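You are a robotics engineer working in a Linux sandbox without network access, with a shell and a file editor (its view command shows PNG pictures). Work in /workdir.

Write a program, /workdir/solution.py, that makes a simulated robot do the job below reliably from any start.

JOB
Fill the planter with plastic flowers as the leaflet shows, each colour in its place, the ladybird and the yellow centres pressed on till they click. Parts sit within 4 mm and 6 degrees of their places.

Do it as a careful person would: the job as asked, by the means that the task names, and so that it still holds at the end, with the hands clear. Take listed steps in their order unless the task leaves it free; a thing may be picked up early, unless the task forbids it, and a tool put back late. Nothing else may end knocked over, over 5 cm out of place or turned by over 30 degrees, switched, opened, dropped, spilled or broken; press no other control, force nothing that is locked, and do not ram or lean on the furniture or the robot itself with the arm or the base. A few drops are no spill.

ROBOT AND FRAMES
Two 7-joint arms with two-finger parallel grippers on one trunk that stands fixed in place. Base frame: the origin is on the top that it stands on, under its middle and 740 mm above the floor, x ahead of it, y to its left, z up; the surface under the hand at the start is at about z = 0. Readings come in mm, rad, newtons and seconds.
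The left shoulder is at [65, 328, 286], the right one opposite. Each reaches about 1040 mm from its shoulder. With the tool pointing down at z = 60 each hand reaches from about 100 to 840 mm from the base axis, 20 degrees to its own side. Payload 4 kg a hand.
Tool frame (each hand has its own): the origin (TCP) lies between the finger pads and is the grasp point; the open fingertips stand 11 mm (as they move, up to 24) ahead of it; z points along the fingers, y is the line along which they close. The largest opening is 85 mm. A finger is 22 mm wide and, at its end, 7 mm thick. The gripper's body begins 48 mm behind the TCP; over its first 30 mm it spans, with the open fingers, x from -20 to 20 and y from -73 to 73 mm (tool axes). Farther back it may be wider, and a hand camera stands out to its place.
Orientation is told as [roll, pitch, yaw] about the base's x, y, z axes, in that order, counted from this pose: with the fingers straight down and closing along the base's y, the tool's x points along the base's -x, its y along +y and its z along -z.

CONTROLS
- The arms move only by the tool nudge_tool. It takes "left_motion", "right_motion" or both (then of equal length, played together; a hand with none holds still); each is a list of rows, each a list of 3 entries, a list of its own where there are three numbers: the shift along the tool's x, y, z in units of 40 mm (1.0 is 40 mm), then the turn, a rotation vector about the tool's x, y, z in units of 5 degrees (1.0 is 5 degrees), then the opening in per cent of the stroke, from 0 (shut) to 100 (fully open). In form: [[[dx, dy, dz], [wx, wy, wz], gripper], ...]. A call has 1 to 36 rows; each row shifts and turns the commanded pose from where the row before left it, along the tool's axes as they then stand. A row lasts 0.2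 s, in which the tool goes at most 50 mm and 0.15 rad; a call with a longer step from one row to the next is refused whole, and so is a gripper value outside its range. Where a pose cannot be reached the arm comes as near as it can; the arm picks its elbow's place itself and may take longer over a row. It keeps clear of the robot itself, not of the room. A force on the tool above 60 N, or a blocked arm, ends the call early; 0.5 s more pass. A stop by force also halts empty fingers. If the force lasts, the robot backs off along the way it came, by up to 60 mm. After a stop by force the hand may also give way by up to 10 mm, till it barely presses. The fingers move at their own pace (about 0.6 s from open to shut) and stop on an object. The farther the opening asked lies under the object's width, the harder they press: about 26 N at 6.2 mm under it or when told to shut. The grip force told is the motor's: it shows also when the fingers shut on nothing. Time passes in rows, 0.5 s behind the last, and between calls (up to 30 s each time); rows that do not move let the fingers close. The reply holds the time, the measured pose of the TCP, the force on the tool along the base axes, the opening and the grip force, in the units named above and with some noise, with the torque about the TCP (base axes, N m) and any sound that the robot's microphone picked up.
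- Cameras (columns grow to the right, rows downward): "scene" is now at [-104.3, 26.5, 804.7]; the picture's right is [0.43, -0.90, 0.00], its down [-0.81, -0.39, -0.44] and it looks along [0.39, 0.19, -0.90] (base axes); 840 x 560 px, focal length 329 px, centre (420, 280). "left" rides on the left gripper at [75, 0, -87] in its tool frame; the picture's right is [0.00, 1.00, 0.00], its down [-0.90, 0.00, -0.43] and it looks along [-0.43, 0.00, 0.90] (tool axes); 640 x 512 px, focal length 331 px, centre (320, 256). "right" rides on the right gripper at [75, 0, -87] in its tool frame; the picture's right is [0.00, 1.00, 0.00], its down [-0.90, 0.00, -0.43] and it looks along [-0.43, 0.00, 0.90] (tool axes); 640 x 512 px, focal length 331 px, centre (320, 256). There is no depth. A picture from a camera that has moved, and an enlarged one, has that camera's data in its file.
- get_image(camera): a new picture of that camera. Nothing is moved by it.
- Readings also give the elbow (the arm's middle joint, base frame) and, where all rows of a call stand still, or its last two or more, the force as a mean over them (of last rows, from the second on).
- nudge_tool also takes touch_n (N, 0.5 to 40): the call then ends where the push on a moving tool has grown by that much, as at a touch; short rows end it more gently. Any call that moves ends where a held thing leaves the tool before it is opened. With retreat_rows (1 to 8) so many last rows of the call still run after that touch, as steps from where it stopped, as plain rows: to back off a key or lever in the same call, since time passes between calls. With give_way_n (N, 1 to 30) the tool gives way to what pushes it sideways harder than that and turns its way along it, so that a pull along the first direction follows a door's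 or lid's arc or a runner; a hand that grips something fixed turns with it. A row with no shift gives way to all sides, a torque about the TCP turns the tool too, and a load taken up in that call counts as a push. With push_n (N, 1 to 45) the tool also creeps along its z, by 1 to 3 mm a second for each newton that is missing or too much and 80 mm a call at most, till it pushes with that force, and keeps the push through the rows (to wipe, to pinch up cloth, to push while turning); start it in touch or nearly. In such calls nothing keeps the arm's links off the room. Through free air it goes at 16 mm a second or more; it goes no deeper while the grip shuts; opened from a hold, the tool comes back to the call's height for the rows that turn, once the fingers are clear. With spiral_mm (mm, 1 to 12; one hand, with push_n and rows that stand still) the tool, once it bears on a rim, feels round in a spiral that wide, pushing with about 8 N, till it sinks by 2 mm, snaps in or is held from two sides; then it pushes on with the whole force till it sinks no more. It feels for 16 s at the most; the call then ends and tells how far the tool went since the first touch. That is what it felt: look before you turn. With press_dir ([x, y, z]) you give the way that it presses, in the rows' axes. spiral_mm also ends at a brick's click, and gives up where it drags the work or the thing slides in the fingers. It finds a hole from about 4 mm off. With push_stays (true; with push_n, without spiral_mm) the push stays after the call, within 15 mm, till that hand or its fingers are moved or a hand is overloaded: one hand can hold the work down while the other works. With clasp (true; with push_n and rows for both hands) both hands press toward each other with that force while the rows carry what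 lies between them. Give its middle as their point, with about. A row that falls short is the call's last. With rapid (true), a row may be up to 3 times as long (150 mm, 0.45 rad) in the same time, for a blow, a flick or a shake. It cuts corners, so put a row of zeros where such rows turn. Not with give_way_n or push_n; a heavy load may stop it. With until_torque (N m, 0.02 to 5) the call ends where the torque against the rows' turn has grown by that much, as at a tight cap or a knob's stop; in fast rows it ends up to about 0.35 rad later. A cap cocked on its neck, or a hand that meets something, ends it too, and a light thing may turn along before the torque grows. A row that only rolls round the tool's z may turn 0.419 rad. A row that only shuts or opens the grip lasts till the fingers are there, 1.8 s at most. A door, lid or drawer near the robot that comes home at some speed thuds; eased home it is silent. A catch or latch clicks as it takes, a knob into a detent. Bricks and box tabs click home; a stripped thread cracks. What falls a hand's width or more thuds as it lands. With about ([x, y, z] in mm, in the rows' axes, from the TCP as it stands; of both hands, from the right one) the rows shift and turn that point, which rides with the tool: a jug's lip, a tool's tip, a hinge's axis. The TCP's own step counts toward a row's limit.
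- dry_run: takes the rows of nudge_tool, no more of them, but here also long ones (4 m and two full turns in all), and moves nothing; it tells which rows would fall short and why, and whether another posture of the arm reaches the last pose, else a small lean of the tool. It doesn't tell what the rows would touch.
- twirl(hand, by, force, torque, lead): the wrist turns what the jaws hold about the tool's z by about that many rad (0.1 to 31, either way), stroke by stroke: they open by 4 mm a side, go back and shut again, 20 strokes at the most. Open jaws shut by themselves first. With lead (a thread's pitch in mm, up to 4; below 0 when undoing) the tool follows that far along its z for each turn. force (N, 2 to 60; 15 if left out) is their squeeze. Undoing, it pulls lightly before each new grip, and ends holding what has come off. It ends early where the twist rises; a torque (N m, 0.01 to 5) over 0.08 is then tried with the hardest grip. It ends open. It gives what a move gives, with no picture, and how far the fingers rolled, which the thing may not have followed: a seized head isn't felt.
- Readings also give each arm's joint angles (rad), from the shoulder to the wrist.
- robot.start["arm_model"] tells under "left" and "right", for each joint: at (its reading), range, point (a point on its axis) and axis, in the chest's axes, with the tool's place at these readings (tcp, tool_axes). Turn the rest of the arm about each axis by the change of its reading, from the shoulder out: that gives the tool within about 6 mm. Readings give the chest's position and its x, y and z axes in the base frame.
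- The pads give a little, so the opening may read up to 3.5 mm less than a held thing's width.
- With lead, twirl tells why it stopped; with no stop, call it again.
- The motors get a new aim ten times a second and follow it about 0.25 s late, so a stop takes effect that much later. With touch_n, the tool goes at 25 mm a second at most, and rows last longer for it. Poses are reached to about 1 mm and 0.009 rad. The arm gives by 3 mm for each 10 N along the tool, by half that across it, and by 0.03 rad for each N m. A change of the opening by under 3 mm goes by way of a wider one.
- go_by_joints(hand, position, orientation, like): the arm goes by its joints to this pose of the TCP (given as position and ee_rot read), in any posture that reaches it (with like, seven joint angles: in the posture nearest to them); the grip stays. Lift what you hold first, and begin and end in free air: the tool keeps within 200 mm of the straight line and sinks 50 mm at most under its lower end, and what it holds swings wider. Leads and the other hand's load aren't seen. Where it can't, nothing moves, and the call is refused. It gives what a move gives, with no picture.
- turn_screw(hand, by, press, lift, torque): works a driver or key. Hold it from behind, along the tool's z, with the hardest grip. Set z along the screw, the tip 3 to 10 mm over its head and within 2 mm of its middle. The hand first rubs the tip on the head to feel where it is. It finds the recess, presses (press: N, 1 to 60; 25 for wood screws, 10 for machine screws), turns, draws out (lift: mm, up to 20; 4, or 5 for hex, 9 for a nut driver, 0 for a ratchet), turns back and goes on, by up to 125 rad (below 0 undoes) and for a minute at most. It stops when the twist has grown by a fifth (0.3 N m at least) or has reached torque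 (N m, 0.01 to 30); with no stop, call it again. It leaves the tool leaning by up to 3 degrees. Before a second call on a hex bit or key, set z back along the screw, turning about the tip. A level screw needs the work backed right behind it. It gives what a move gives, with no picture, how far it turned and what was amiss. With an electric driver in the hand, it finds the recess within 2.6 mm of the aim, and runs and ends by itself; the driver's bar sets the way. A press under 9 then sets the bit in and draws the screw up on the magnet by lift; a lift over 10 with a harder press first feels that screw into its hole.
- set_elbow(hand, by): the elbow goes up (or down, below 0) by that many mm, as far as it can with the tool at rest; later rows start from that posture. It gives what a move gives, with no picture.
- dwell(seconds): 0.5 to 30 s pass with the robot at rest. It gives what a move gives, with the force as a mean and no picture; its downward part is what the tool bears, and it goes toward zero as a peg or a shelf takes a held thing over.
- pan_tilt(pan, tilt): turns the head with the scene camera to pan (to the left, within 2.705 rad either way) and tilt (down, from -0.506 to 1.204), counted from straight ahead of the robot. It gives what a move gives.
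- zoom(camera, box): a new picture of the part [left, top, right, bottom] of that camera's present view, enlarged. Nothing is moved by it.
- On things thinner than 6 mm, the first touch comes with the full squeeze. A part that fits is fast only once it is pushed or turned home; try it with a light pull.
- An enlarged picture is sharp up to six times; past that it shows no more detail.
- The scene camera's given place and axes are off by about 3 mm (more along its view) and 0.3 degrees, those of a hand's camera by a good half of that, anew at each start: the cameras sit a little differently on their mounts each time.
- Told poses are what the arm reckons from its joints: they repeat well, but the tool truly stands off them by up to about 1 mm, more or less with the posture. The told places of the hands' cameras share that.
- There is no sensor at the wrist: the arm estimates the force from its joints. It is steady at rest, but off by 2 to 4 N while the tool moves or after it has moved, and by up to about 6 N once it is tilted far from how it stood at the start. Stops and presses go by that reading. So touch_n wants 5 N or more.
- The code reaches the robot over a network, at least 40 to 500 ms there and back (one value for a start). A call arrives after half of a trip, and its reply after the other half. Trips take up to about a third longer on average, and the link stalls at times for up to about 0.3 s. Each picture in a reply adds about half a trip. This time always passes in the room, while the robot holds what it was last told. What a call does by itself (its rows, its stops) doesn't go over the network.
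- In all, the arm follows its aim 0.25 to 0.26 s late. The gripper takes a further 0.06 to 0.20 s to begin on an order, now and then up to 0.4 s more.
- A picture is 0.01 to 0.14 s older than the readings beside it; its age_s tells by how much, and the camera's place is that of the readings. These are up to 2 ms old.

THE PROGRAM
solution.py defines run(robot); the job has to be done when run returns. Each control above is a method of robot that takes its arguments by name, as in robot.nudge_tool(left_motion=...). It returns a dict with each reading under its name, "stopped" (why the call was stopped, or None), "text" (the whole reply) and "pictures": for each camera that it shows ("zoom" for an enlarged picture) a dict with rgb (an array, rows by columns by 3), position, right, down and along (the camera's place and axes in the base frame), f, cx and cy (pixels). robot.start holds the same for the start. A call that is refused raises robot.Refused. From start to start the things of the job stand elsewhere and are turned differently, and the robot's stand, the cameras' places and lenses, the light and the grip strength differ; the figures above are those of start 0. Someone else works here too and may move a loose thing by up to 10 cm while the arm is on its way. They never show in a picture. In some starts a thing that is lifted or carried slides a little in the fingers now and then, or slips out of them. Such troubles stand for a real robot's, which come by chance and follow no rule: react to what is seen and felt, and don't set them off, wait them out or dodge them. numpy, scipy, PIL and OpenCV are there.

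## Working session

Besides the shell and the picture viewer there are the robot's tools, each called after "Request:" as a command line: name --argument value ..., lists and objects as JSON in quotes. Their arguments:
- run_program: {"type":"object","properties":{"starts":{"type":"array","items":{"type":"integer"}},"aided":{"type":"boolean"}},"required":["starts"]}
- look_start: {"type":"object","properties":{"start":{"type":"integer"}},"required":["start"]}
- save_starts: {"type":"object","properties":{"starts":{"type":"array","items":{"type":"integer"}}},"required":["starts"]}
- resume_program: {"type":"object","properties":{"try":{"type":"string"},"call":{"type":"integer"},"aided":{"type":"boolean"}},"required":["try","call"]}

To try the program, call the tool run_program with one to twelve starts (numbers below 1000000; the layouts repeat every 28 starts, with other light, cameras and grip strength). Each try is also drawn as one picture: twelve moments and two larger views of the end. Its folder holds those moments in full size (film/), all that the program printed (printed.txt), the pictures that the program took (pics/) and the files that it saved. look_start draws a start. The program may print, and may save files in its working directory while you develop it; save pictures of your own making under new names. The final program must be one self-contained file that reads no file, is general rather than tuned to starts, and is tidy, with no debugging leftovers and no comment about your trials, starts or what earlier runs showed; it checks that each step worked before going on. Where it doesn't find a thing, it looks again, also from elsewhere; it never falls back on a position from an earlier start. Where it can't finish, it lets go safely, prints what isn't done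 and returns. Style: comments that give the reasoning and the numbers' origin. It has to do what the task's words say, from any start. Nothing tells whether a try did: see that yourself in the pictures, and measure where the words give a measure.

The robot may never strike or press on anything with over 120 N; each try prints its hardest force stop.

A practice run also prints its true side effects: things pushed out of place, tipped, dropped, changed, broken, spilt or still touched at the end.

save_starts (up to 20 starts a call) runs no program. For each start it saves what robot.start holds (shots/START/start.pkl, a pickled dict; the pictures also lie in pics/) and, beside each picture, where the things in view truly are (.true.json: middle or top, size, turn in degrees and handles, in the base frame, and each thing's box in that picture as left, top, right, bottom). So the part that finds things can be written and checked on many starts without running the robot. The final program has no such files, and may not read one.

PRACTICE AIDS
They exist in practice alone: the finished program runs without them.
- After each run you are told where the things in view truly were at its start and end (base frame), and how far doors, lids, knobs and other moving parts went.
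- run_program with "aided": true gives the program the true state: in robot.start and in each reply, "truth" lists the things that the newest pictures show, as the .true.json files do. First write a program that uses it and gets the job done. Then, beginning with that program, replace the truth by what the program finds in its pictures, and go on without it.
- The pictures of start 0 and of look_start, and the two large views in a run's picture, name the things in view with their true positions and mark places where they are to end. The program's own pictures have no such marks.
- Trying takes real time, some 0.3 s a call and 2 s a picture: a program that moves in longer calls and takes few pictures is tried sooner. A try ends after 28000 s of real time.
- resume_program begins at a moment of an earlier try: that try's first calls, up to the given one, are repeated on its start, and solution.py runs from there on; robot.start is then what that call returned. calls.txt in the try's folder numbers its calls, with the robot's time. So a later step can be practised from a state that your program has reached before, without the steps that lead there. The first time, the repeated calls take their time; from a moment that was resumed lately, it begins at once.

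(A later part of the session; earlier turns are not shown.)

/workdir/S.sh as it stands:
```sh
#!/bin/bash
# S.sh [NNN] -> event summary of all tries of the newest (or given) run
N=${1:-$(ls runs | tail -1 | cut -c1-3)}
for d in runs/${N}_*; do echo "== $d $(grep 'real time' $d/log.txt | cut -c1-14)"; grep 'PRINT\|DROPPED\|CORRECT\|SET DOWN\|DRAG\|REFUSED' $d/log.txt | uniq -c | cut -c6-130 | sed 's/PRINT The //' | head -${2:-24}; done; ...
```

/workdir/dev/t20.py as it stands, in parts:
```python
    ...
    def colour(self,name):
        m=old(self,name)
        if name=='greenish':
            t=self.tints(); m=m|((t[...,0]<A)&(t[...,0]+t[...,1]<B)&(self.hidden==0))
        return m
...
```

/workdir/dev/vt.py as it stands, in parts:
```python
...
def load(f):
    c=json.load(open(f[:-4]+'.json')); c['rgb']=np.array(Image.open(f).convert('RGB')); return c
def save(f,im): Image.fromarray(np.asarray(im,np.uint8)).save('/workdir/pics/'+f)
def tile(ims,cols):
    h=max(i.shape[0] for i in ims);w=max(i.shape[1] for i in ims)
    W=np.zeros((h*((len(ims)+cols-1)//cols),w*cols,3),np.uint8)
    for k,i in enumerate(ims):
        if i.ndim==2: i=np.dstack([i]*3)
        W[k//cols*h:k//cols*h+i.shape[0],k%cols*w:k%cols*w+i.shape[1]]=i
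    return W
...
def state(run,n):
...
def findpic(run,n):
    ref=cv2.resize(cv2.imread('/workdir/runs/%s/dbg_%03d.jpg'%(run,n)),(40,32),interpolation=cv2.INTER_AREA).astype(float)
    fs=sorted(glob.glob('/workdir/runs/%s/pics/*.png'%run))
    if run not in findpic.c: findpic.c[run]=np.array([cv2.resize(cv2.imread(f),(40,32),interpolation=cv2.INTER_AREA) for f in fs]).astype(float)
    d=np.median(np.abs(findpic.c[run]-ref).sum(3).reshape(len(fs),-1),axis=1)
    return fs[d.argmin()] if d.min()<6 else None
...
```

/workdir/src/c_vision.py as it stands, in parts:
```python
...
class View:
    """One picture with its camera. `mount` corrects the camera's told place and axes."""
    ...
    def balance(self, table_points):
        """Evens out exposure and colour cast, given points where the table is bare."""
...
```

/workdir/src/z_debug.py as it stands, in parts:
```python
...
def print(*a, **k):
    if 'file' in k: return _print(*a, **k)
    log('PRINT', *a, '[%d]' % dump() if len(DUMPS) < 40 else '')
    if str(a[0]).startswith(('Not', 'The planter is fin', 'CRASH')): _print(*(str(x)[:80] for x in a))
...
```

Request:
run_program --starts '[22,31,33,34,35,36,37,39,40,41,42,45]' --aided true

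```text
start 22: the program ran to its end; ended at 1258 s after 824 calls; force stops 0; side effects: none; picture: runs/034_start22/film.png
truly, at the start (base frame, mm): marbled planter middle [263.0, 17.0, 24.0], turned -88.0 degrees; tall stem middle [477.0, -246.0, 78.0], turned -97.0 degrees; flower head middle [402.0, 148.0, 6.0], turned 127.0 degrees; leaf collar middle [136.0, 184.0, 7.0], turned -143.0 degrees; short stem middle [466.0, -337.0, 58.0], turned -97.0 degrees; flower head middle [321.0, 222.0, 6.0], turned -176.0 degrees; tall stem middle [472.0, -291.0, 78.0], turned -97.0 degrees; flower head middle [233.0, 293.0, 6.0], turned 2.0 degrees; leaf collar middle [421.0, 404.0, 7.0], turned 4.0 degrees; short stem middle [483.0, -200.0, 58.0], turned -97.0 degrees; flower head middle [328.0, 348.0, 6.0], turned 168.0 degrees; tall stem middle [460.0, -383.0, 78.0], turned -97.0 degrees; flower head middle [351.0, 24.0, 6.0], turned -98.0 degrees; leaf collar middle [224.0, 422.0, 7.0], turned -109.0 degrees; flower centre middle [164.0, -6.0, 7.0], turned -50.0 degrees; flower centre middle [300.0, -210.0, 7.0], turned -70.0 degrees
truly, at the end (base frame, mm): marbled planter middle [263.0, 17.0, 24.0], turned -89.0 degrees; tall stem middle [270.0, 137.0, 84.0], turned -155.0 degrees; flower head middle [271.0, 139.0, 143.0], turned 56.0 degrees; leaf collar middle [271.0, 137.0, 77.0], turned -89.0 degrees; short stem middle [275.0, -43.0, 64.0], turned -173.0 degrees; flower head middle [270.0, 76.0, 103.0], turned -160.0 degrees; tall stem middle [273.0, 17.0, 84.0], turned -35.0 degrees; flower head middle [273.0, 15.0, 143.0], turned -88.0 degrees; leaf collar middle [277.0, -103.0, 77.0], turned -88.0 degrees; short stem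 middle [272.0, 77.0, 64.0], turned -5.0 degrees; flower head middle [273.0, -44.0, 103.0], turned -161.0 degrees; tall stem middle [277.0, -103.0, 84.0], turned -156.0 degrees; flower head middle [277.0, -105.0, 143.0], turned -88.0 degrees; leaf collar middle [273.0, 18.0, 77.0], turned -89.0 degrees; flower centre middle [272.0, 77.0, 116.0], turned -79.0 degrees; flower centre middle [270.0, 137.0, 156.0], turned -24.0 degrees
The planter is finished.

start 31: the program ran to its end; ended at 1382 s after 861 calls; force stops 0; side effects: none; picture: runs/034_start31/film.png
truly, at the start (base frame, mm): marbled planter middle [162.0, 118.0, 24.0], turned -97.0 degrees; tall stem middle [500.0, -209.0, 78.0], turned -90.0 degrees; flower head middle [356.0, 323.0, 6.0], turned -115.0 degrees; leaf collar middle [261.0, 445.0, 7.0], turned 162.0 degrees; short stem middle [500.0, -301.0, 58.0], turned -90.0 degrees; flower head middle [610.0, 315.0, 6.0], turned 26.0 degrees; tall stem middle [500.0, -255.0, 78.0], turned -90.0 degrees; flower head middle [484.0, 403.0, 6.0], turned -30.0 degrees; leaf collar middle [280.0, 38.0, 7.0], turned -169.0 degrees; short stem middle [500.0, -163.0, 58.0], turned -90.0 degrees; flower head middle [271.0, 259.0, 6.0], turned 175.0 degrees; tall stem middle [500.0, -347.0, 78.0], turned -90.0 degrees; flower head middle [326.0, 153.0, 6.0], turned -116.0 degrees; leaf collar middle [593.0, 409.0, 7.0], turned -42.0 degrees; flower centre middle [476.0, -72.0, 7.0], turned -20.0 degrees; flower centre middle [340.0, -198.0, 7.0], turned -63.0 degrees
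truly, at the end (base frame, mm): marbled planter middle [163.0, 119.0, 24.0], turned -97.0 degrees; tall stem middle [187.0, 237.0, 84.0], turned 20.0 degrees; flower head middle [185.0, 236.0, 143.0], turned -170.0 degrees; leaf collar middle [172.0, 118.0, 77.0], turned 83.0 degrees; short stem middle [165.0, 59.0, 64.0], turned -5.0 degrees; flower head middle [178.0, 177.0, 103.0], turned -170.0 degrees; tall stem middle [172.0, 118.0, 84.0], turned -37.0 degrees; flower head middle [174.0, 117.0, 143.0], turned -25.0 degrees; leaf collar middle [188.0, 237.0, 77.0], turned -97.0 degrees; short stem middle [180.0, 178.0, 64.0], turned 20.0 degrees; flower head middle [163.0, 61.0, 103.0], turned 119.0 degrees; tall stem middle [158.0, -1.0, 84.0], turned -69.0 degrees; flower head middle [158.0, -4.0, 143.0], turned -97.0 degrees; leaf collar middle [158.0, -2.0, 77.0], turned -97.0 degrees; flower centre middle [158.0, -1.0, 156.0], turned -57.0 degrees; flower centre middle [172.0, 118.0, 156.0], turned -70.0 degrees
The planter is finished.

start 33: the program ran to its end; ended at 4495 s after 2432 calls; force stops 0; side effects: none; picture: runs/034_start33/film.png
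truly, at the start (base frame, mm): marbled planter middle [310.0, -21.0, 24.0], turned -90.0 degrees; tall stem middle [442.0, -237.0, 78.0], turned -106.0 degrees; flower head middle [293.0, 188.0, 6.0], turned -107.0 degrees; leaf collar middle [477.0, 116.0, 7.0], turned -77.0 degrees; short stem middle [418.0, -326.0, 58.0], turned -106.0 degrees; flower head middle [113.0, 147.0, 6.0], turned -18.0 degrees; tall stem middle [430.0, -281.0, 78.0], turned -106.0 degrees; flower head middle [224.0, 72.0, 6.0], turned -110.0 degrees; leaf collar middle [219.0, 352.0, 7.0], turned 81.0 degrees; short stem middle [455.0, -193.0, 58.0], turned -106.0 degrees; flower head middle [441.0, 311.0, 6.0], turned -101.0 degrees; tall stem middle [405.0, -370.0, 78.0], turned -106.0 degrees; flower head middle [441.0, -78.0, 6.0], turned 128.0 degrees; leaf collar middle [402.0, 136.0, 7.0], turned -4.0 degrees; flower centre middle [430.0, 52.0, 7.0], turned 79.0 degrees; flower centre middle [183.0, -73.0, 7.0], turned 180.0 degrees
truly, at the end (base frame, mm): marbled planter middle [311.0, -21.0, 24.0], turned -90.0 degrees; tall stem middle [322.0, 99.0, 84.0], turned -148.0 degrees; flower head middle [320.0, 101.0, 143.0], turned 125.0 degrees; leaf collar middle [321.0, -20.0, 77.0], turned 89.0 degrees; short stem middle [320.0, -81.0, 64.0], turned -151.0 degrees; flower head middle [322.0, 37.0, 103.0], turned -91.0 degrees; tall stem middle [321.0, -21.0, 84.0], turned -63.0 degrees; flower head middle [321.0, -23.0, 143.0], turned -90.0 degrees; leaf collar middle [320.0, -140.0, 77.0], turned 90.0 degrees; short stem middle [321.0, 39.0, 64.0], turned -166.0 degrees; flower head middle [318.0, -81.0, 103.0], turned -165.0 degrees; tall stem middle [320.0, -140.0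, 84.0], turned -61.0 degrees; flower head middle [318.0, -139.0, 143.0], turned 126.0 degrees; leaf collar middle [321.0, 100.0, 77.0], turned 90.0 degrees; flower centre middle [322.0, 99.0, 156.0], turned 93.0 degrees; flower centre middle [345.0, -32.0, 47.0], turned 109.0 degrees
Not done: yellow centre of flower 5

start 34: the program ran to its end; ended at 1173 s after 822 calls; force stops 0; side effects: none; picture: runs/034_start34/film.png
truly, at the start (base frame, mm): marbled planter middle [274.0, 17.0, 24.0], turned -8.0 degrees; tall stem middle [537.0, -241.0, 78.0], turned -94.0 degrees; flower head middle [433.0, 472.0, 6.0], turned 57.0 degrees; leaf collar middle [380.0, 246.0, 7.0], turned 51.0 degrees; short stem middle [532.0, -333.0, 58.0], turned -94.0 degrees; flower head middle [174.0, 422.0, 6.0], turned -139.0 degrees; tall stem middle [534.0, -287.0, 78.0], turned -94.0 degrees; flower head middle [263.0, 359.0, 6.0], turned -84.0 degrees; leaf collar middle [300.0, 178.0, 7.0], turned -112.0 degrees; short stem middle [540.0, -195.0, 58.0], turned -94.0 degrees; flower head middle [218.0, 141.0, 6.0], turned -116.0 degrees; tall stem middle [529.0, -379.0, 78.0], turned -94.0 degrees; flower head middle [483.0, 378.0, 6.0], turned 136.0 degrees; leaf collar middle [588.0, 430.0, 7.0], turned 38.0 degrees; flower centre middle [466.0, -98.0, 7.0], turned 50.0 degrees; flower centre middle [378.0, -211.0, 7.0], turned -54.0 degrees
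truly, at the end (base frame, mm): marbled planter middle [274.0, 17.0, 24.0], turned -8.0 degrees; tall stem middle [157.0, 44.0, 84.0], turned -104.0 degrees; flower head middle [159.0, 44.0, 143.0], turned -7.0 degrees; leaf collar middle [276.0, 28.0, 77.0], turned -8.0 degrees; short stem middle [335.0, 19.0, 64.0], turned -80.0 degrees; flower head middle [214.0, 34.0, 103.0], turned -152.0 degrees; tall stem middle [276.0, 27.0, 84.0], turned -26.0 degrees; flower head middle [277.0, 26.0, 143.0], turned -81.0 degrees; leaf collar middle [157.0, 44.0, 77.0], turned -7.0 degrees; short stem middle [216.0, 36.0, 64.0], turned 78.0 degrees; flower head middle [333.0, 18.0, 103.0], turned -153.0 degrees; tall stem middle [395.0, 10.0, 84.0], turned -41.0 degrees; flower head middle [395.0, 13.0, 143.0], turned 64.0 degrees; leaf collar middle [395.0, 11.0, 77.0], turned -8.0 degrees; flower centre middle [157.0, 44.0, 156.0], turned 102.0 degrees; flower centre middle [276.0, 27.0, 156.0], turned -17.0 degrees
The planter is finished.

start 35: the program ran to its end; ended at 1706 s after 1106 calls; force stops 0; side effects: none; picture: runs/034_start35/film.png
truly, at the start (base frame, mm): marbled planter middle [246.0, 31.0, 24.0], turned 171.0 degrees; tall stem middle [440.0, -215.0, 78.0], turned -94.0 degrees; flower head middle [221.0, 178.0, 6.0], turned 167.0 degrees; leaf collar middle [333.0, 145.0, 7.0], turned 84.0 degrees; short stem middle [435.0, -306.0, 58.0], turned -94.0 degrees; flower head middle [311.0, -163.0, 6.0], turned 78.0 degrees; tall stem middle [438.0, -261.0, 78.0], turned -94.0 degrees; flower head middle [222.0, 288.0, 6.0], turned -23.0 degrees; leaf collar middle [565.0, 173.0, 7.0], turned 13.0 degrees; short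 stem middle [443.0, -169.0, 58.0], turned -94.0 degrees; flower head middle [427.0, 349.0, 6.0], turned -1.0 degrees; tall stem middle [432.0, -352.0, 78.0], turned -94.0 degrees; flower head middle [197.0, 384.0, 6.0], turned 46.0 degrees; leaf collar middle [453.0, 199.0, 7.0], turned -169.0 degrees; flower centre middle [273.0, -82.0, 7.0], turned 122.0 degrees; flower centre middle [542.0, -399.0, 7.0], turned 100.0 degrees
truly, at the end (base frame, mm): marbled planter middle [246.0, 30.0, 24.0], turned 171.0 degrees; tall stem middle [363.0, 2.0, 84.0], turned -58.0 degrees; flower head middle [361.0, 2.0, 143.0], turned 171.0 degrees; leaf collar middle [363.0, 1.0, 77.0], turned -9.0 degrees; flower head middle [306.0, 12.0, 103.0], turned 27.0 degrees; tall stem middle [244.0, 21.0, 84.0], turned 19.0 degrees; flower head middle [246.0, 20.0, 143.0], turned -46.0 degrees; leaf collar middle [126.0, 39.0, 77.0], turned 171.0 degrees; short stem middle [186.0, 30.0, 64.0], turned 110.0 degrees; flower head middle [187.0, 31.0, 103.0], turned 26.0 degrees; flower head middle [124.0, 40.0, 143.0], turned 170.0 degrees; leaf collar middle [244.0, 21.0, 77.0], turned 171.0 degrees; flower centre middle [304.0, 11.0, 116.0], turned -157.0 degrees; flower centre middle [244.0, 21.0, 156.0], turned 166.0 degrees; flower centre middle [186.0, 30.0, 116.0], turned 175.0 degrees; flower centre middle [126.0, 40.0, 156.0], turned -165.0 degrees
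The planter is finished.

start 36: the program ran to its end; ended at 1275 s after 809 calls; force stops 0; side effects: none; picture: runs/034_start36/film.png
truly, at the start (base frame, mm): marbled planter middle [311.0, 63.0, 24.0], turned -93.0 degrees; tall stem middle [433.0, -202.0, 78.0], turned -102.0 degrees; flower head middle [478.0, 243.0, 6.0], turned 1.0 degrees; leaf collar middle [391.0, -9.0, 7.0], turned -93.0 degrees; short stem middle [413.0, -292.0, 58.0], turned -102.0 degrees; flower head middle [194.0, 337.0, 6.0], turned -35.0 degrees; tall stem middle [423.0, -247.0, 78.0], turned -102.0 degrees; flower head middle [285.0, 324.0, 6.0], turned -39.0 degrees; leaf collar middle [490.0, 158.0, 7.0], turned 49.0 degrees; short stem middle [442.0, -157.0, 58.0], turned -102.0 degrees; flower head middle [643.0, 356.0, 6.0], turned -108.0 degrees; tall stem middle [403.0, -337.0, 78.0], turned -102.0 degrees; flower head middle [144.0, 200.0, 6.0], turned 108.0 degrees; leaf collar middle [307.0, 247.0, 7.0], turned -1.0 degrees; flower centre middle [548.0, -226.0, 7.0], turned -42.0 degrees; flower centre middle [398.0, 101.0, 7.0], turned 15.0 degrees
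truly, at the end (base frame, mm): marbled planter middle [312.0, 63.0, 24.0], turned -93.0 degrees; tall stem middle [328.0, 182.0, 84.0], turned -151.0 degrees; flower head middle [326.0, 181.0, 143.0], turned -165.0 degrees; leaf collar middle [328.0, 181.0, 77.0], turned -93.0 degrees; short stem middle [318.0, 2.0, 64.0], turned -152.0 degrees; flower head middle [326.0, 124.0, 103.0], turned 51.0 degrees; tall stem middle [322.0, 62.0, 84.0], turned -61.0 degrees; flower head middle [322.0, 60.0, 143.0], turned -93.0 degrees; leaf collar middle [316.0, -58.0, 77.0], turned 87.0 degrees; short stem middle [325.0, 122.0, 64.0], turned -15.0 degrees; flower head middle [319.0, 4.0, 103.0], turned 50.0 degrees; tall stem middle [315.0, -58.0, 84.0], turned -45.0 degrees; flower head middle [316.0, -56.0, 143.0], turned 51.0 degrees; leaf collar middle [322.0, 62.0, 77.0], turned 87.0 degrees; flower centre middle [322.0, 62.0, 156.0], turned 15.0 degrees; flower centre middle [325.0, 122.0, 116.0], turned 72.0 degrees
The planter is finished.

start 37: the program ran to its end; ended at 5526 s after 3241 calls; force stops 0; side effects: fl centre on the floor; picture: runs/034_start37/film.png
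truly, at the start (base frame, mm): marbled planter middle [221.0, -91.0, 24.0], turned 176.0 degrees; tall stem middle [500.0, -309.0, 78.0], turned -90.0 degrees; flower head middle [256.0, 258.0, 6.0], turned -154.0 degrees; leaf collar middle [365.0, 124.0, 7.0], turned 86.0 degrees; short stem middle [500.0, -401.0, 58.0], turned -90.0 degrees; flower head middle [244.0, 148.0, 6.0], turned 79.0 degrees; tall stem middle [500.0, -355.0, 78.0], turned -90.0 degrees; flower head middle [541.0, 333.0, 6.0], turned 80.0 degrees; leaf collar middle [205.0, 63.0, 7.0], turned -176.0 degrees; short stem middle [500.0, -263.0, 58.0], turned -90.0 degrees; flower head middle [308.0, 34.0, 6.0], turned 164.0 degrees; tall stem middle [500.0, -447.0, 78.0], turned -90.0 degrees; flower head middle [513.0, -97.0, 6.0], turned -166.0 degrees; leaf collar middle [462.0, 193.0, 7.0], turned -84.0 degrees; flower centre middle [343.0, -370.0, 7.0], turned 126.0 degrees; flower centre middle [141.0, -236.0, 7.0], turned 37.0 degrees
truly, at the end (base frame, mm): marbled planter middle [222.0, -90.0, 24.0], turned 176.0 degrees; tall stem middle [341.0, -108.0, 84.0], turned -80.0 degrees; flower head middle [340.0, -111.0, 143.0], turned -112.0 degrees; leaf collar middle [222.0, -100.0, 77.0], turned -4.0 degrees; short stem middle [161.0, -96.0, 64.0], turned -64.0 degrees; flower head middle [283.0, -103.0, 103.0], turned 32.0 degrees; tall stem middle [221.0, -100.0, 84.0], turned -51.0 degrees; flower head middle [223.0, -101.0, 143.0], turned -40.0 degrees; leaf collar middle [340.0, -108.0, 77.0], turned 176.0 degrees; short stem middle [281.0, -104.0, 64.0], turned -76.0 degrees; flower head middle [163.0, -95.0, 103.0], turned 32.0 degrees; tall stem middle [101.0,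 -93.0, 84.0], turned -4.0 degrees; flower head middle [100.0, -90.0, 143.0], turned 104.0 degrees; leaf collar middle [101.0, -93.0, 77.0], turned -4.0 degrees; flower centre middle [161.0, -96.0, 116.0], turned -177.0 degrees; flower centre middle [281.0, -104.0, 116.0], turned -27.0 degrees
Not done: yellow centre of flower 5

start 39: the program ran to its end; ended at 1491 s after 970 calls; force stops 0; side effects: none; picture: runs/034_start39/film.png
truly, at the start (base frame, mm): marbled planter middle [156.0, 133.0, 24.0], turned 173.0 degrees; tall stem middle [459.0, -200.0, 78.0], turned -55.0 degrees; flower head middle [364.0, 260.0, 6.0], turned -53.0 degrees; leaf collar middle [297.0, 521.0, 7.0], turned -142.0 degrees; short stem middle [511.0, -275.0, 58.0], turned -55.0 degrees; flower head middle [383.0, 507.0, 6.0], turned -36.0 degrees; tall stem middle [485.0, -237.0, 78.0], turned -55.0 degrees; flower head middle [405.0, 357.0, 6.0], turned -90.0 degrees; leaf collar middle [493.0, 455.0, 7.0], turned -8.0 degrees; short stem middle [432.0, -162.0, 58.0], turned -55.0 degrees; flower head middle [227.0, 386.0, 6.0], turned -113.0 degrees; tall stem middle [538.0, -313.0, 78.0], turned -55.0 degrees; flower head middle [388.0, 425.0, 6.0], turned -180.0 degrees; leaf collar middle [417.0, 177.0, 7.0], turned -45.0 degrees; flower centre middle [187.0, -50.0, 7.0], turned 47.0 degrees; flower centre middle [270.0, -222.0, 7.0], turned -127.0 degrees
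truly, at the end (base frame, mm): marbled planter middle [242.0, 116.0, 24.0], turned 172.0 degrees; tall stem middle [359.0, 90.0, 84.0], turned 67.0 degrees; flower head middle [361.0, 89.0, 143.0], turned -44.0 degrees; leaf collar middle [240.0, 106.0, 77.0], turned 172.0 degrees; short stem middle [181.0, 114.0, 64.0], turned 72.0 degrees; flower head middle [298.0, 98.0, 103.0], turned 172.0 degrees; tall stem middle [240.0, 106.0, 84.0], turned -2.0 degrees; flower head middle [240.0, 104.0, 143.0], turned -116.0 degrees; leaf collar middle [121.0, 122.0, 77.0], turned -8.0 degrees; short stem middle [300.0, 98.0, 64.0], turned -63.0 degrees; flower head middle [183.0, 113.0, 103.0], turned -44.0 degrees; tall stem middle [122.0, 122.0, 84.0], turned 13.0 degrees; flower head middle [121.0, 125.0, 143.0], turned 100.0 degrees; leaf collar middle [359.0, 90.0, 77.0], turned 173.0 degrees; flower centre middle [359.0, 90.0, 156.0], turned 40.0 degrees; flower centre middle [240.0, 106.0, 156.0], turned -104.0 degrees
The planter is finished.

start 40: the program ran to its end; ended at 1658 s after 981 calls; force stops 0; side effects: none; picture: runs/034_start40/film.png
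truly, at the start (base frame, mm): marbled planter middle [300.0, 60.0, 24.0], turned -90.0 degrees; tall stem middle [435.0, -231.0, 78.0], turned -87.0 degrees; flower head middle [613.0, 373.0, 6.0], turned 127.0 degrees; leaf collar middle [447.0, 343.0, 7.0], turned 40.0 degrees; short stem middle [439.0, -323.0, 58.0], turned -87.0 degrees; flower head middle [171.0, 338.0, 6.0], turned 21.0 degrees; tall stem middle [437.0, -277.0, 78.0], turned -87.0 degrees; flower head middle [204.0, 145.0, 6.0], turned -106.0 degrees; leaf collar middle [340.0, 529.0, 7.0], turned 144.0 degrees; short stem middle [433.0, -185.0, 58.0], turned -87.0 degrees; flower head middle [407.0, 223.0, 6.0], turned -175.0 degrees; tall stem middle [441.0, -369.0, 78.0], turned -87.0 degrees; flower head middle [348.0, 337.0, 6.0], turned 21.0 degrees; leaf collar middle [441.0, 63.0, 7.0], turned -79.0 degrees; flower centre middle [324.0, -356.0, 7.0], turned 172.0 degrees; flower centre middle [231.0, -236.0, 7.0], turned 15.0 degrees
truly, at the end (base frame, mm): marbled planter middle [300.0, 60.0, 24.0], turned -90.0 degrees; tall stem middle [310.0, 180.0, 84.0], turned -151.0 degrees; flower head middle [308.0, 182.0, 143.0], turned 126.0 degrees; leaf collar middle [310.0, 60.0, 77.0], turned 90.0 degrees; short stem middle [310.0, 0.0, 64.0], turned 3.0 degrees; flower head middle [308.0, 122.0, 103.0], turned 127.0 degrees; tall stem middle [310.0, 60.0, 84.0], turned -42.0 degrees; flower head middle [311.0, 63.0, 143.0], turned 54.0 degrees; leaf collar middle [310.0, -60.0, 77.0], turned 91.0 degrees; short stem middle [310.0, 120.0, 64.0], turned -151.0 degrees; flower head middle [308.0, 2.0, 103.0], turned 126.0 degrees; tall stem middle [310.0, -60.0, 84.0], turned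 -26.0 degrees; flower head middle [312.0, -60.0, 143.0], turned -18.0 degrees; leaf collar middle [310.0, 181.0, 77.0], turned -90.0 degrees; flower centre middle [310.0, -60.0, 156.0], turned -31.0 degrees; flower centre middle [310.0, 180.0, 156.0], turned 45.0 degrees
The planter is finished.

start 41: the program ran to its end; ended at 1365 s after 861 calls; force stops 0; side effects: none; picture: runs/034_start41/film.png
truly, at the start (base frame, mm): marbled planter middle [235.0, -68.0, 24.0], turned -14.0 degrees; tall stem middle [548.0, -336.0, 78.0], turned -94.0 degrees; flower head middle [417.0, 165.0, 6.0], turned -155.0 degrees; leaf collar middle [571.0, 404.0, 7.0], turned 118.0 degrees; short stem middle [542.0, -428.0, 58.0], turned -94.0 degrees; flower head middle [205.0, 138.0, 6.0], turned -156.0 degrees; tall stem middle [545.0, -382.0, 78.0], turned -94.0 degrees; flower head middle [189.0, 370.0, 6.0], turned -91.0 degrees; leaf collar middle [531.0, 254.0, 7.0], turned -150.0 degrees; short stem middle [551.0, -290.0, 58.0], turned -94.0 degrees; flower head middle [411.0, 338.0, 6.0], turned -122.0 degrees; tall stem middle [538.0, -474.0, 78.0], turned -94.0 degrees; flower head middle [286.0, 122.0, 6.0], turned 74.0 degrees; leaf collar middle [80.0, 164.0, 7.0], turned -29.0 degrees; flower centre middle [339.0, 44.0, 7.0], turned 169.0 degrees; flower centre middle [224.0, -401.0, 7.0], turned 124.0 degrees
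truly, at the end (base frame, mm): marbled planter middle [235.0, -68.0, 24.0], turned -14.0 degrees; tall stem middle [121.0, -30.0, 84.0], turned -63.0 degrees; flower head middle [119.0, -31.0, 143.0], turned -158.0 degrees; leaf collar middle [354.0, -88.0, 77.0], turned 166.0 degrees; short stem middle [296.0, -74.0, 64.0], turned -108.0 degrees; flower head middle [178.0, -45.0, 103.0], turned -158.0 degrees; tall stem middle [238.0, -59.0, 84.0], turned -33.0 degrees; flower head middle [240.0, -59.0, 143.0], turned -14.0 degrees; leaf collar middle [238.0, -59.0, 77.0], turned 166.0 degrees; short stem middle [179.0, -44.0, 64.0], turned 57.0 degrees; flower head middle [294.0, -75.0, 103.0], turned -158.0 degrees; tall stem middle [354.0, -88.0, 84.0], turned -33.0 degrees; flower head middle [355.0, -86.0, 143.0], turned 58.0 degrees; leaf collar middle [121.0, -30.0, 77.0], turned -14.0 degrees; flower centre middle [179.0, -44.0, 116.0], turned 170.0 degrees; flower centre middle [121.0, -30.0, 156.0], turned 109.0 degrees
The planter is finished.

start 42: the program ran to its end; ended at 1196 s after 825 calls; force stops 0; side effects: none; picture: runs/034_start42/film.png
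truly, at the start (base frame, mm): marbled planter middle [230.0, 184.0, 24.0], turned 174.0 degrees; tall stem middle [393.0, -223.0, 78.0], turned -118.0 degrees; flower head middle [410.0, 462.0, 6.0], turned -142.0 degrees; leaf collar middle [314.0, -21.0, 7.0], turned -44.0 degrees; short stem middle [350.0, -304.0, 58.0], turned -118.0 degrees; flower head middle [269.0, 280.0, 6.0], turned -178.0 degrees; tall stem middle [371.0, -263.0, 78.0], turned -118.0 degrees; flower head middle [505.0, 306.0, 6.0], turned 54.0 degrees; leaf collar middle [429.0, 14.0, 7.0], turned -29.0 degrees; short stem middle [415.0, -182.0, 58.0], turned -118.0 degrees; flower head middle [319.0, 385.0, 6.0], turned 176.0 degrees; tall stem middle [328.0, -344.0, 78.0], turned -118.0 degrees; flower head middle [236.0, 67.0, 6.0], turned -50.0 degrees; leaf collar middle [165.0, 329.0, 7.0], turned -141.0 degrees; flower centre middle [398.0, -44.0, 7.0], turned -140.0 degrees; flower centre middle [171.0, 105.0, 7.0], turned -169.0 degrees
truly, at the end (base frame, mm): marbled planter middle [230.0, 183.0, 24.0], turned 174.0 degrees; tall stem middle [348.0, 161.0, 84.0], turned -93.0 degrees; flower head middle [349.0, 163.0, 143.0], turned 30.0 degrees; leaf collar middle [229.0, 173.0, 77.0], turned 174.0 degrees; short stem middle [169.0, 179.0, 64.0], turned -93.0 degrees; flower head middle [290.0, 169.0, 103.0], turned 31.0 degrees; tall stem middle [229.0, 173.0, 84.0], turned -63.0 degrees; flower head middle [230.0, 172.0, 143.0], turned -41.0 degrees; leaf collar middle [109.0, 185.0, 77.0], turned 174.0 degrees; short stem middle [288.0, 168.0, 64.0], turned -93.0 degrees; flower head middle [168.0, 181.0, 103.0], turned 102.0 degrees; tall stem middle [109.0,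 185.0, 84.0], turned -78.0 degrees; flower head middle [109.0, 183.0, 143.0], turned -113.0 degrees; leaf collar middle [348.0, 161.0, 77.0], turned 174.0 degrees; flower centre middle [229.0, 173.0, 156.0], turned -131.0 degrees; flower centre middle [288.0, 168.0, 116.0], turned -55.0 degrees
The planter is finished.

start 45: the program ran to its end; ended at 1569 s after 795 calls; force stops 0; side effects: none; picture: runs/034_start45/film.png
truly, at the start (base frame, mm): marbled planter middle [184.0, 549.0, 24.0], turned -154.0 degrees; tall stem middle [486.0, 266.0, 78.0], turned -85.0 degrees; flower head middle [642.0, 823.0, 6.0], turned -35.0 degrees; leaf collar middle [296.0, 371.0, 7.0], turned -113.0 degrees; short stem middle [494.0, 174.0, 58.0], turned -85.0 degrees; flower head middle [494.0, 532.0, 6.0], turned 154.0 degrees; tall stem middle [490.0, 220.0, 78.0], turned -85.0 degrees; flower head middle [190.0, 719.0, 6.0], turned 66.0 degrees; leaf collar middle [425.0, 685.0, 7.0], turned -159.0 degrees; short stem middle [482.0, 312.0, 58.0], turned -85.0 degrees; flower head middle [419.0, 839.0, 6.0], turned -133.0 degrees; tall stem middle [498.0, 128.0, 78.0], turned -85.0 degrees; flower head middle [318.0, 869.0, 6.0], turned 78.0 degrees; leaf collar middle [104.0, 766.0, 7.0], turned -54.0 degrees; flower centre middle [174.0, 342.0, 7.0], turned 155.0 degrees; flower centre middle [166.0, 179.0, 7.0], turned 101.0 degrees
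truly, at the end (base frame, mm): marbled planter middle [184.0, 549.0, 24.0], turned -154.0 degrees; tall stem middle [485.0, 266.0, 78.0], turned -89.0 degrees; flower head middle [642.0, 823.0, 6.0], turned -35.0 degrees; leaf collar middle [296.0, 371.0, 7.0], turned -113.0 degrees; flower head middle [494.0, 532.0, 6.0], turned 154.0 degrees; tall stem middle [491.0, 220.0, 78.0], turned -85.0 degrees; leaf collar middle [425.0, 685.0, 7.0], turned -159.0 degrees; short stem middle [242.0, 567.0, 64.0], turned 91.0 degrees; flower head middle [419.0, 839.0, 6.0], turned -133.0 degrees; tall stem middle [296.0, 593.0, 84.0], turned -28.0 degrees; flower head middle [318.0, 869.0, 6.0], turned 78.0 degrees; leaf collar middle [104.0, 766.0, 7.0], turned -54.0 degrees; flower centre middle [174.0, 342.0, 7.0], turned 155.0 degrees; flower centre middle [162.0, 411.0, 7.0], turned 3.0 degrees; flower centre middle [166.0, 179.0, 7.0], turned 101.0 degrees; flower centre middle [461.0, 400.0, 7.0], turned 173.0 degrees
Not done: green tall stem of flower 3, green tall stem of flower 5, teal leaf collar of fl
```

```bash
cd /workdir && ./S.sh 034 9
```

```text
== runs/034_start22 real time 929.
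 1 orange head of flower 4: the right arm did not arrive (stopped in row 3 (right hand): the held thing left the to
 1 DROPPED [332.   349.13  29.63] yaw 23.8 tilt 0.3
 1 planter is finished. [2]
== runs/034_start31 real time 982.
 1 SET DOWN [275.99  51.99   0.02] yaw -60.3 tilt 0.1 [ -7. -10.]
 1 planter is finished. [1]
== runs/034_start33 real time 2947
 1 teal leaf collar of flower 1: it is no longer where it was seen. [1]
 1 yellow centre of flower 3: the left arm did not arrive (stopped (left hand): the held thing left the tool; the c
 1 DROPPED [271.59 -20.27 181.83] yaw 51.0 tilt 0.1
 1 yellow centre of flower 3: it is no longer where it was seen. [3]
 1 yellow centre of flower 3: it is no longer where it was seen. [4]
 1 yellow centre of flower 3: it is no longer where it was seen. [5]
 1 yellow centre of flower 3: it is no longer where it was seen. [6]
 1 yellow centre of flower 5: it is no longer where it was seen. [7]
 1 yellow centre of flower 5: it is no longer where it was seen. [8]
== runs/034_start34 real time 953.
 1 white head of flower 2: the right arm did not arrive (stopped (right hand): the held thing left the tool; the co
 1 DROPPED [261.27 254.34 184.6 ] yaw -44.3 tilt 14.9
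 1 teal leaf collar of flower 5: it is not to be seen in its seat. [2]
 1 teal leaf collar of flower 5: it is not to be seen in its seat. [3]
 1 planter is finished. [4]
== runs/034_start35 real time 1297
 1 PRINT Getting ready: the planter has been moved. [1]
 1 PRINT Getting ready: the planter has been moved. [2]
 1 PRINT Getting ready: the planter has been moved. [3]
 1 green short stem of flower 2: the right arm did not arrive (stopped (right hand): the held thing left the tool; 
 1 DROPPED [397.78 -86.88 182.39] yaw 69.5 tilt 0.3
 1 green short stem of flower 4: it is no longer where it was seen. [5]
 1 SET DOWN [449.02  89.98   6.  ] yaw -120.0 tilt 90.0 [-95.  30.]
 1 SET DOWN [404.22 116.     0.02] yaw -89.9 tilt 0.2 [ 29. -30.]
 1 green tall stem of flower 3: it is no longer where it was seen. [6]
== runs/034_start36 real time 937.
 1 DRAG left [16.  0.] [27.5  47.63  0.  ] True
 1 teal leaf collar of flower 1: the fingers could not get at it. [1]
 1 DRAG right [8. 0.] [-55.  -0.   0.] True
 1 teal leaf collar of flower 3: the fingers could not get at it. [2]
 1 planter is finished. [3]
== runs/034_start37 real time 4038
 1 purple head of flower 3: the left arm did not arrive (stopped (left hand): the held thing left the tool; the com
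 1 DROPPED [418.04  56.07 183.52] yaw -59.3 tilt 0.4
 1 yellow centre of flower 3: the right arm did not arrive (stopped (right hand): the held thing left the tool; the
 1 DROPPED [ 219.18 -166.64  181.97] yaw 148.9 tilt 20.4
 1 yellow centre of flower 3: it is no longer where it was seen. [3]
 1 yellow centre of flower 5: it is nowhere to be seen. [4]
 1 yellow centre of flower 5: it is no longer where it was seen. [5]
 1 yellow centre of flower 5: it is nowhere to be seen. [6]
 1 yellow centre of flower 5: it is nowhere to be seen. [7]
== runs/034_start39 real time 1136
 1 PRINT Getting ready: the views of the planter do not agree. [1]
 1 DRAG left [-22.  -5.] [  0. -55.   0.] True
 1 teal leaf collar of flower 3: the fingers could not get at it. [2]
 1 SET DOWN [308. 340.   0.] yaw -0.2 tilt 0.0 [-2. -5.]
 1 SET DOWN [244.01   4.01   0.02] yaw -60.0 tilt 0.1 [1. 0.]
 1 teal leaf collar of flower 5: it would not go in. [3]
 1 SET DOWN [212. 244.   0.] yaw -90.2 tilt 0.0 [18. 15.]
 1 planter is finished. [4]
== runs/034_start40 real time 1205
 1 DRAG left [-92. -20.] [  0. -55.   0.] True
 1 teal leaf collar of flower 5: the fingers could not get at it. [1]
 1 yellow centre of flower 5: it is no longer between the pads. [2]
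 1 SET DOWN [180.  36.   0.] yaw 120.0 tilt 0.0 [-11.  -5.]
 1 SET DOWN [180.  52.   0.] yaw 29.8 tilt 0.0 [-53.  15.]
 1 yellow centre of flower 5: the right arm did not arrive (stopped (right hand): the held thing left the tool; the
 1 DROPPED [172.45  47.55  65.59] yaw 27.4 tilt 49.9
 1 SET DOWN [420.01  58.5    8.97] yaw -0.1 tilt 90.0 [-147.   30.]
 1 SET DOWN [420.02 154.5    9.  ] yaw 179.8 tilt 90.0 [ 92. -30.]
== runs/034_start41 real time 1018
 1 orange head of flower 4: the left arm did not arrive (stopped in row 6 (left hand): the held thing left the tool
 1 DROPPED [411.77 341.54 177.08] yaw 21.6 tilt 0.5
 1 SET DOWN [196.  68.   0.] yaw -108.2 tilt 0.0 [ 12. -48.]
 1 orange head of flower 4: it is no longer where it was seen. [2]
 1 teal leaf collar of flower 5: it is not to be seen in its seat. [3]
 1 planter is finished. [4]
== runs/034_start42 real time 924.
 1 PRINT Getting ready: the planter has been moved. [1]
 1 PRINT Getting ready: the planter has been moved. [2]
 1 white head of flower 2: it is no longer where it was seen. [3]
 1 planter is finished. [4]
== runs/034_start45 real time 1124
 1 green short stem of flower 4: it is no longer where it was seen. [1]
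 1 green short stem of flower 4: it is no longer where it was seen. [2]
 1 green short stem of flower 4: the left arm did not arrive (it fell short). [3]
 1 green short stem of flower 4: the fingers met something. [4]
 1 green short stem of flower 4: the fingers met something. [5]
 1 green tall stem of flower 3: it is nowhere to be seen. [6]
 1 green tall stem of flower 3: it is no longer where it was seen. [7]
 1 green tall stem of flower 3: it is no longer where it was seen. [8]
 1 green tall stem of flower 3: it is no longer where it was seen. [9]
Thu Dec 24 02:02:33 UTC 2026
```

```bash
cd /workdir && grep -v '^  \. \|fallen\|lookout' runs/034_start45/log.txt | awk '/^corner/,/===== red lady/' | grep 'stem\|corner' | cut -c1-110; awk '/===== green short stem of flower 4 1 /,/===== green short stem of flower 4 7 /' runs/034_start45/log.txt | grep -v 'fallen\|lookout' | grep -v '^  \. .*\(swing\|rest\)' | grep -v 'scan \(yellow\|white\)' | cut -c1-150 | head -60
```

```text
corner [ -64. -720.] [ 792. 1080.]
#1 scan short stem [483.75 308.42   5.87] yaw 0.0 tilt 0.0 share 1.00
#2 scan short stem [492.86 213.9    6.09] yaw 0.0 tilt 0.0 share 0.63
#3 scan tall stem [487.62 262.34   5.85] yaw 0.0 tilt 0.0 share 1.00
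#4 scan short stem [495.48 169.83   5.89] yaw 0.0 tilt 0.0 share 0.99
#5 scan short stem [498.61 124.94   5.87] yaw 0.0 tilt 0.0 share 1.00
   green short stem [483.75 308.42   5.87] yaw 0.0 tilt 0.0
   green short stem [492.86 213.9    6.09] yaw 0.0 tilt 0.0
===== green short stem of flower 4 1 cpu 23 real 174
  . l 209.3 travel>follow>move [239.5, 566.3, 232.8] [0.003, 0.019, -1.371] F [1.0, -1.0, -2.5] w 17.5 0.0 q3 0.232  
  . l 215.8 hover>travel>move [476.5, 271.1, 232.2] [0.002, -0.002, 2.876] F [-0.9, -0.9, 0.1] w 17.5 0.0 q3 -0.016  
#46 sight short stem [469.66 268.88   5.9 ] yaw 0.0 tilt 0.0 share 0.60
#47 scan tall stem [497.17 127.96   5.92] yaw 0.0 tilt 0.0 share 1.00
#48 scan short stem [469.69 268.89   5.96] yaw 0.0 tilt 0.0 share 0.70
#49 scan short stem [480.44  88.9    5.99] yaw 0.0 tilt 0.0 share 0.64
#50 scan orange head [408.54  38.42  -0.01] yaw -2.6 tilt 0.0 share 0.22
#51 scan orange head [323.89  44.08  -0.01] yaw 2.3 tilt 0.0 share 0.23
#52 scan orange head [234.26  41.25   0.01] yaw 4.5 tilt 0.0 share 0.00
PRINT The green short stem of flower 4: it is no longer where it was seen. [1]
===== green short stem of flower 4 2 cpu 28 real 197
  . l 233.4 hover>travel>move [489.4, 268.5, 232.0] [0.002, 0.0, -2.093] F [0.0, -1.7, 0.2] w 85.1 0.0 q3 0.031  
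#53 sight short stem [484.66 264.48   6.25] yaw 0.0 tilt 0.0 share 0.84
#54 scan short stem [476.67 179.35   5.93] yaw 0.0 tilt 0.0 share 0.66
#55 scan short stem [475.89 248.73   5.97] yaw 0.0 tilt 0.0 share 0.66
#56 scan orange head [411.62  31.17   0.12] yaw -3.9 tilt 0.0 share 0.00
#57 scan orange head [326.75  38.35   0.11] yaw 6.9 tilt 0.0 share 0.24
#58 scan orange head [235.55  37.54  -0.02] yaw 7.5 tilt 0.0 share 0.00
choose left [ 62. -10.] cost 14.9
  . l 247.1 grasp>travel>move [485.9, 265.8, 153.9] [-0.002, -0.176, -2.093] F [0.8, -1.3, 0.2] w 18.2 0.1 q3 -0.002  
#59 sight short stem [485.   264.12   6.35] yaw 0.0 tilt 0.0 share 0.58
#60 scan orange head [330.34  33.37  -0.07] yaw 6.1 tilt 0.0 share 0.00
PRINT The green short stem of flower 4: it is no longer where it was seen. [2]
===== green short stem of flower 4 3 cpu 34 real 226
  . l 252.4 travel>follow>move [486.4, 265.2, 231.9] [0.0, -0.173, -2.093] F [0.1, -1.3, -2.2] w 18.2 0.1 q3 0.01  
  . l 259.7 hover>travel>move [475.8, 249.0, 232.5] [0.004, 0.0, -1.051] F [0.1, 0.0, 0.0] w 18.2 0.0 q3 0.024  
#61 sight short stem [497.37 253.8    6.1 ] yaw 0.0 tilt 0.0 share 0.86
#62 scan short stem [507.55 187.74   5.99] yaw 0.0 tilt 0.0 share 0.68
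#63 scan orange head [331.11  41.34   0.01] yaw 0.7 tilt 0.0 share 0.21
#64 scan orange head [239.28  39.04  -0.01] yaw 9.1 tilt 0.0 share 0.00
choose left [ 78. -10.] cost 4.0
  . l 275.1 grasp>travel>move [500.5, 256.7, 167.3] [0.003, -0.164, -1.833] F [0.9, -0.5, 18.2] w 23.1 1.7 q3 -0.007  
  . l 276.2 grasp>travel>move [495.4, 254.0, 141.1] [-0.002, -0.171, -1.831] F [1.3, -4.1, 0.5] w 18.5 0.2 q3 -0.014  
PRINT The green short stem of flower 4: the left arm did not arrive (it fell short). [3]
===== green short stem of flower 4 4 cpu 38 real 249
  . l 279.1 travel>follow>move [495.3, 254.7, 232.1] [0.0, -0.171, -1.831] F [-0.6, -1.4, -1.0] w 18.5 0.0 q3 0.003  
  . l 284.4 hover>travel>move [478.4, 211.8, 231.5] [0.0, -0.002, -2.616] F [0.6, 0.9, 0.3] w 18.5 0.1 q3 -0.007  
#65 sight short stem [476.65 212.56   5.9 ] yaw 0.0 tilt 0.0 share 0.73
#66 scan orange head [409.85  38.11   0.06] yaw -0.2 tilt 0.0 share 0.26
#67 scan orange head [325.33  48.83  -0.09] yaw 13.0 tilt 0.0 share 0.29
#68 scan orange head [235.07  41.42   0.05] yaw 3.4 tilt 0.0 share 0.00
choose left [ 39. -15.] cost 16.2
  . l 297.6 grasp>travel>move [479.2, 214.4, 154.8] [-0.002, -0.264, -2.618] F [1.5, -1.5, 0.6] w 17.5 0.0 q3 0.002  
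#69 sight short stem [486.27 218.     6.13] yaw 0.0 tilt 0.0 share 0.77
  . l 299.6 attempt>grasp>move [488.7, 219.8, 154.6] [-0.002, -0.262, -2.618] F [-0.2, -2.4, 0.1] w 17.5 0.1 q3 0.005  
  . l 303.1 work_through>attempt>grasp [489.3, 218.9, 101.0] [-0.002, -0.262, -2.618] F [-0.2, -1.9, 0.5] w 17.5 0.0 q3 0.002 stopped in row 12 (left 
PRINT The green short stem of flower 4: the fingers met something. [4]
===== green short stem of flower 4 5 cpu 42 real 271
  . l 305.9 travel>follow>move [489.2, 218.3, 232.4] [-0.002, -0.262, -2.618] F [1.2, -1.4, 0.1] w 17.5 0.0 q3 0.012  
  . l 310.9 hover>travel>move [493.4, 221.6, 232.2] [0.002, 0.0, -2.36] F [-0.3, -0.5, -0.2] w 17.5 0.1 q3 -0.002  
#70 sight short stem [487.47 218.2    5.96] yaw 0.0 tilt 0.0 share 0.83
#71 scan orange head [415.18  50.61  -0.02] yaw 15.0 tilt 0.0 share 0.25
#72 scan orange head [323.1   41.41   0.  ] yaw -1.1 tilt 0.0 share 0.23
#73 scan orange head [233.58  40.35  -0.03] yaw 4.7 tilt 0.0 share 0.00
choose left [ 54. -10.] cost 14.9
  . l 322.4 grasp>travel>move [488.5, 219.6, 153.5] [-0.002, -0.175, -2.354] F [0.5, -1.3, 1.4] w 17.5 0.0 q3 0.002  
#74 sight short stem [489.01 218.93   5.97] yaw 0.0 tilt 0.0 share 0.69
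  . l 324.5 attempt>grasp>move [490.6, 220.0, 154.2] [0.0, -0.173, -2.354] F [-0.8, -0.9, 0.5] w 17.5 0.1 q3 0.002  
  . l 327.9 work_through>attempt>grasp [491.3, 220.2, 101.4] [0.0, -0.173, -2.354] F [1.9, -1.5, 2.6] w 17.5 0.0 q3 -0.002 stopped in row 12 (left han
```

View /workdir/runs/034_start45/film.png

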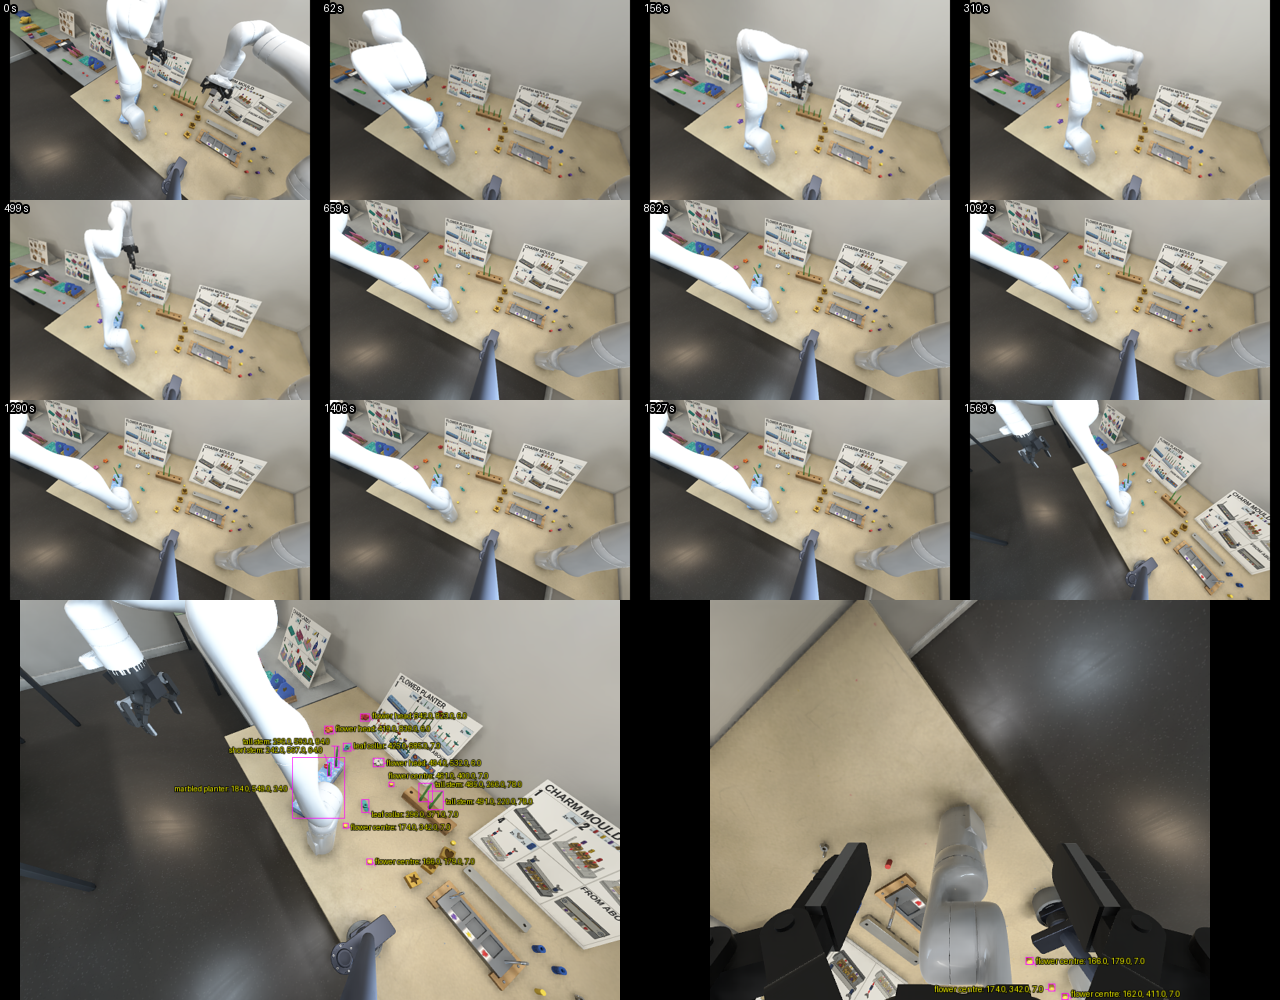

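```bash
cd /workdir && python3 - <<'E'
exec(open('/workdir/dev/vt.py').read())
job=state('034_start45',1); ims=[]
for n in (2,5):
    f=findpic('034_start45',n); print(f)
    v=View(load(f)); v.balance(job.table.bare); print(v.gain)
    ims+=[cv2.imread('runs/034_start45/dbg_%03d.jpg'%n)[:,150:690,::-1],np.dstack([v.colour('green'),v.colour('greenish'),v.colour('teal')])[:,150:690]*255]
save('a.png',cv2.resize(tile(ims,4),None,fx=.75,fy=.75))
E
```

```text
/workdir/runs/034_start45/pics/029_zoom.png
[1.09 1.1  1.08]
/workdir/runs/034_start45/pics/033_zoom.png
[1.07 1.07 1.05]
```

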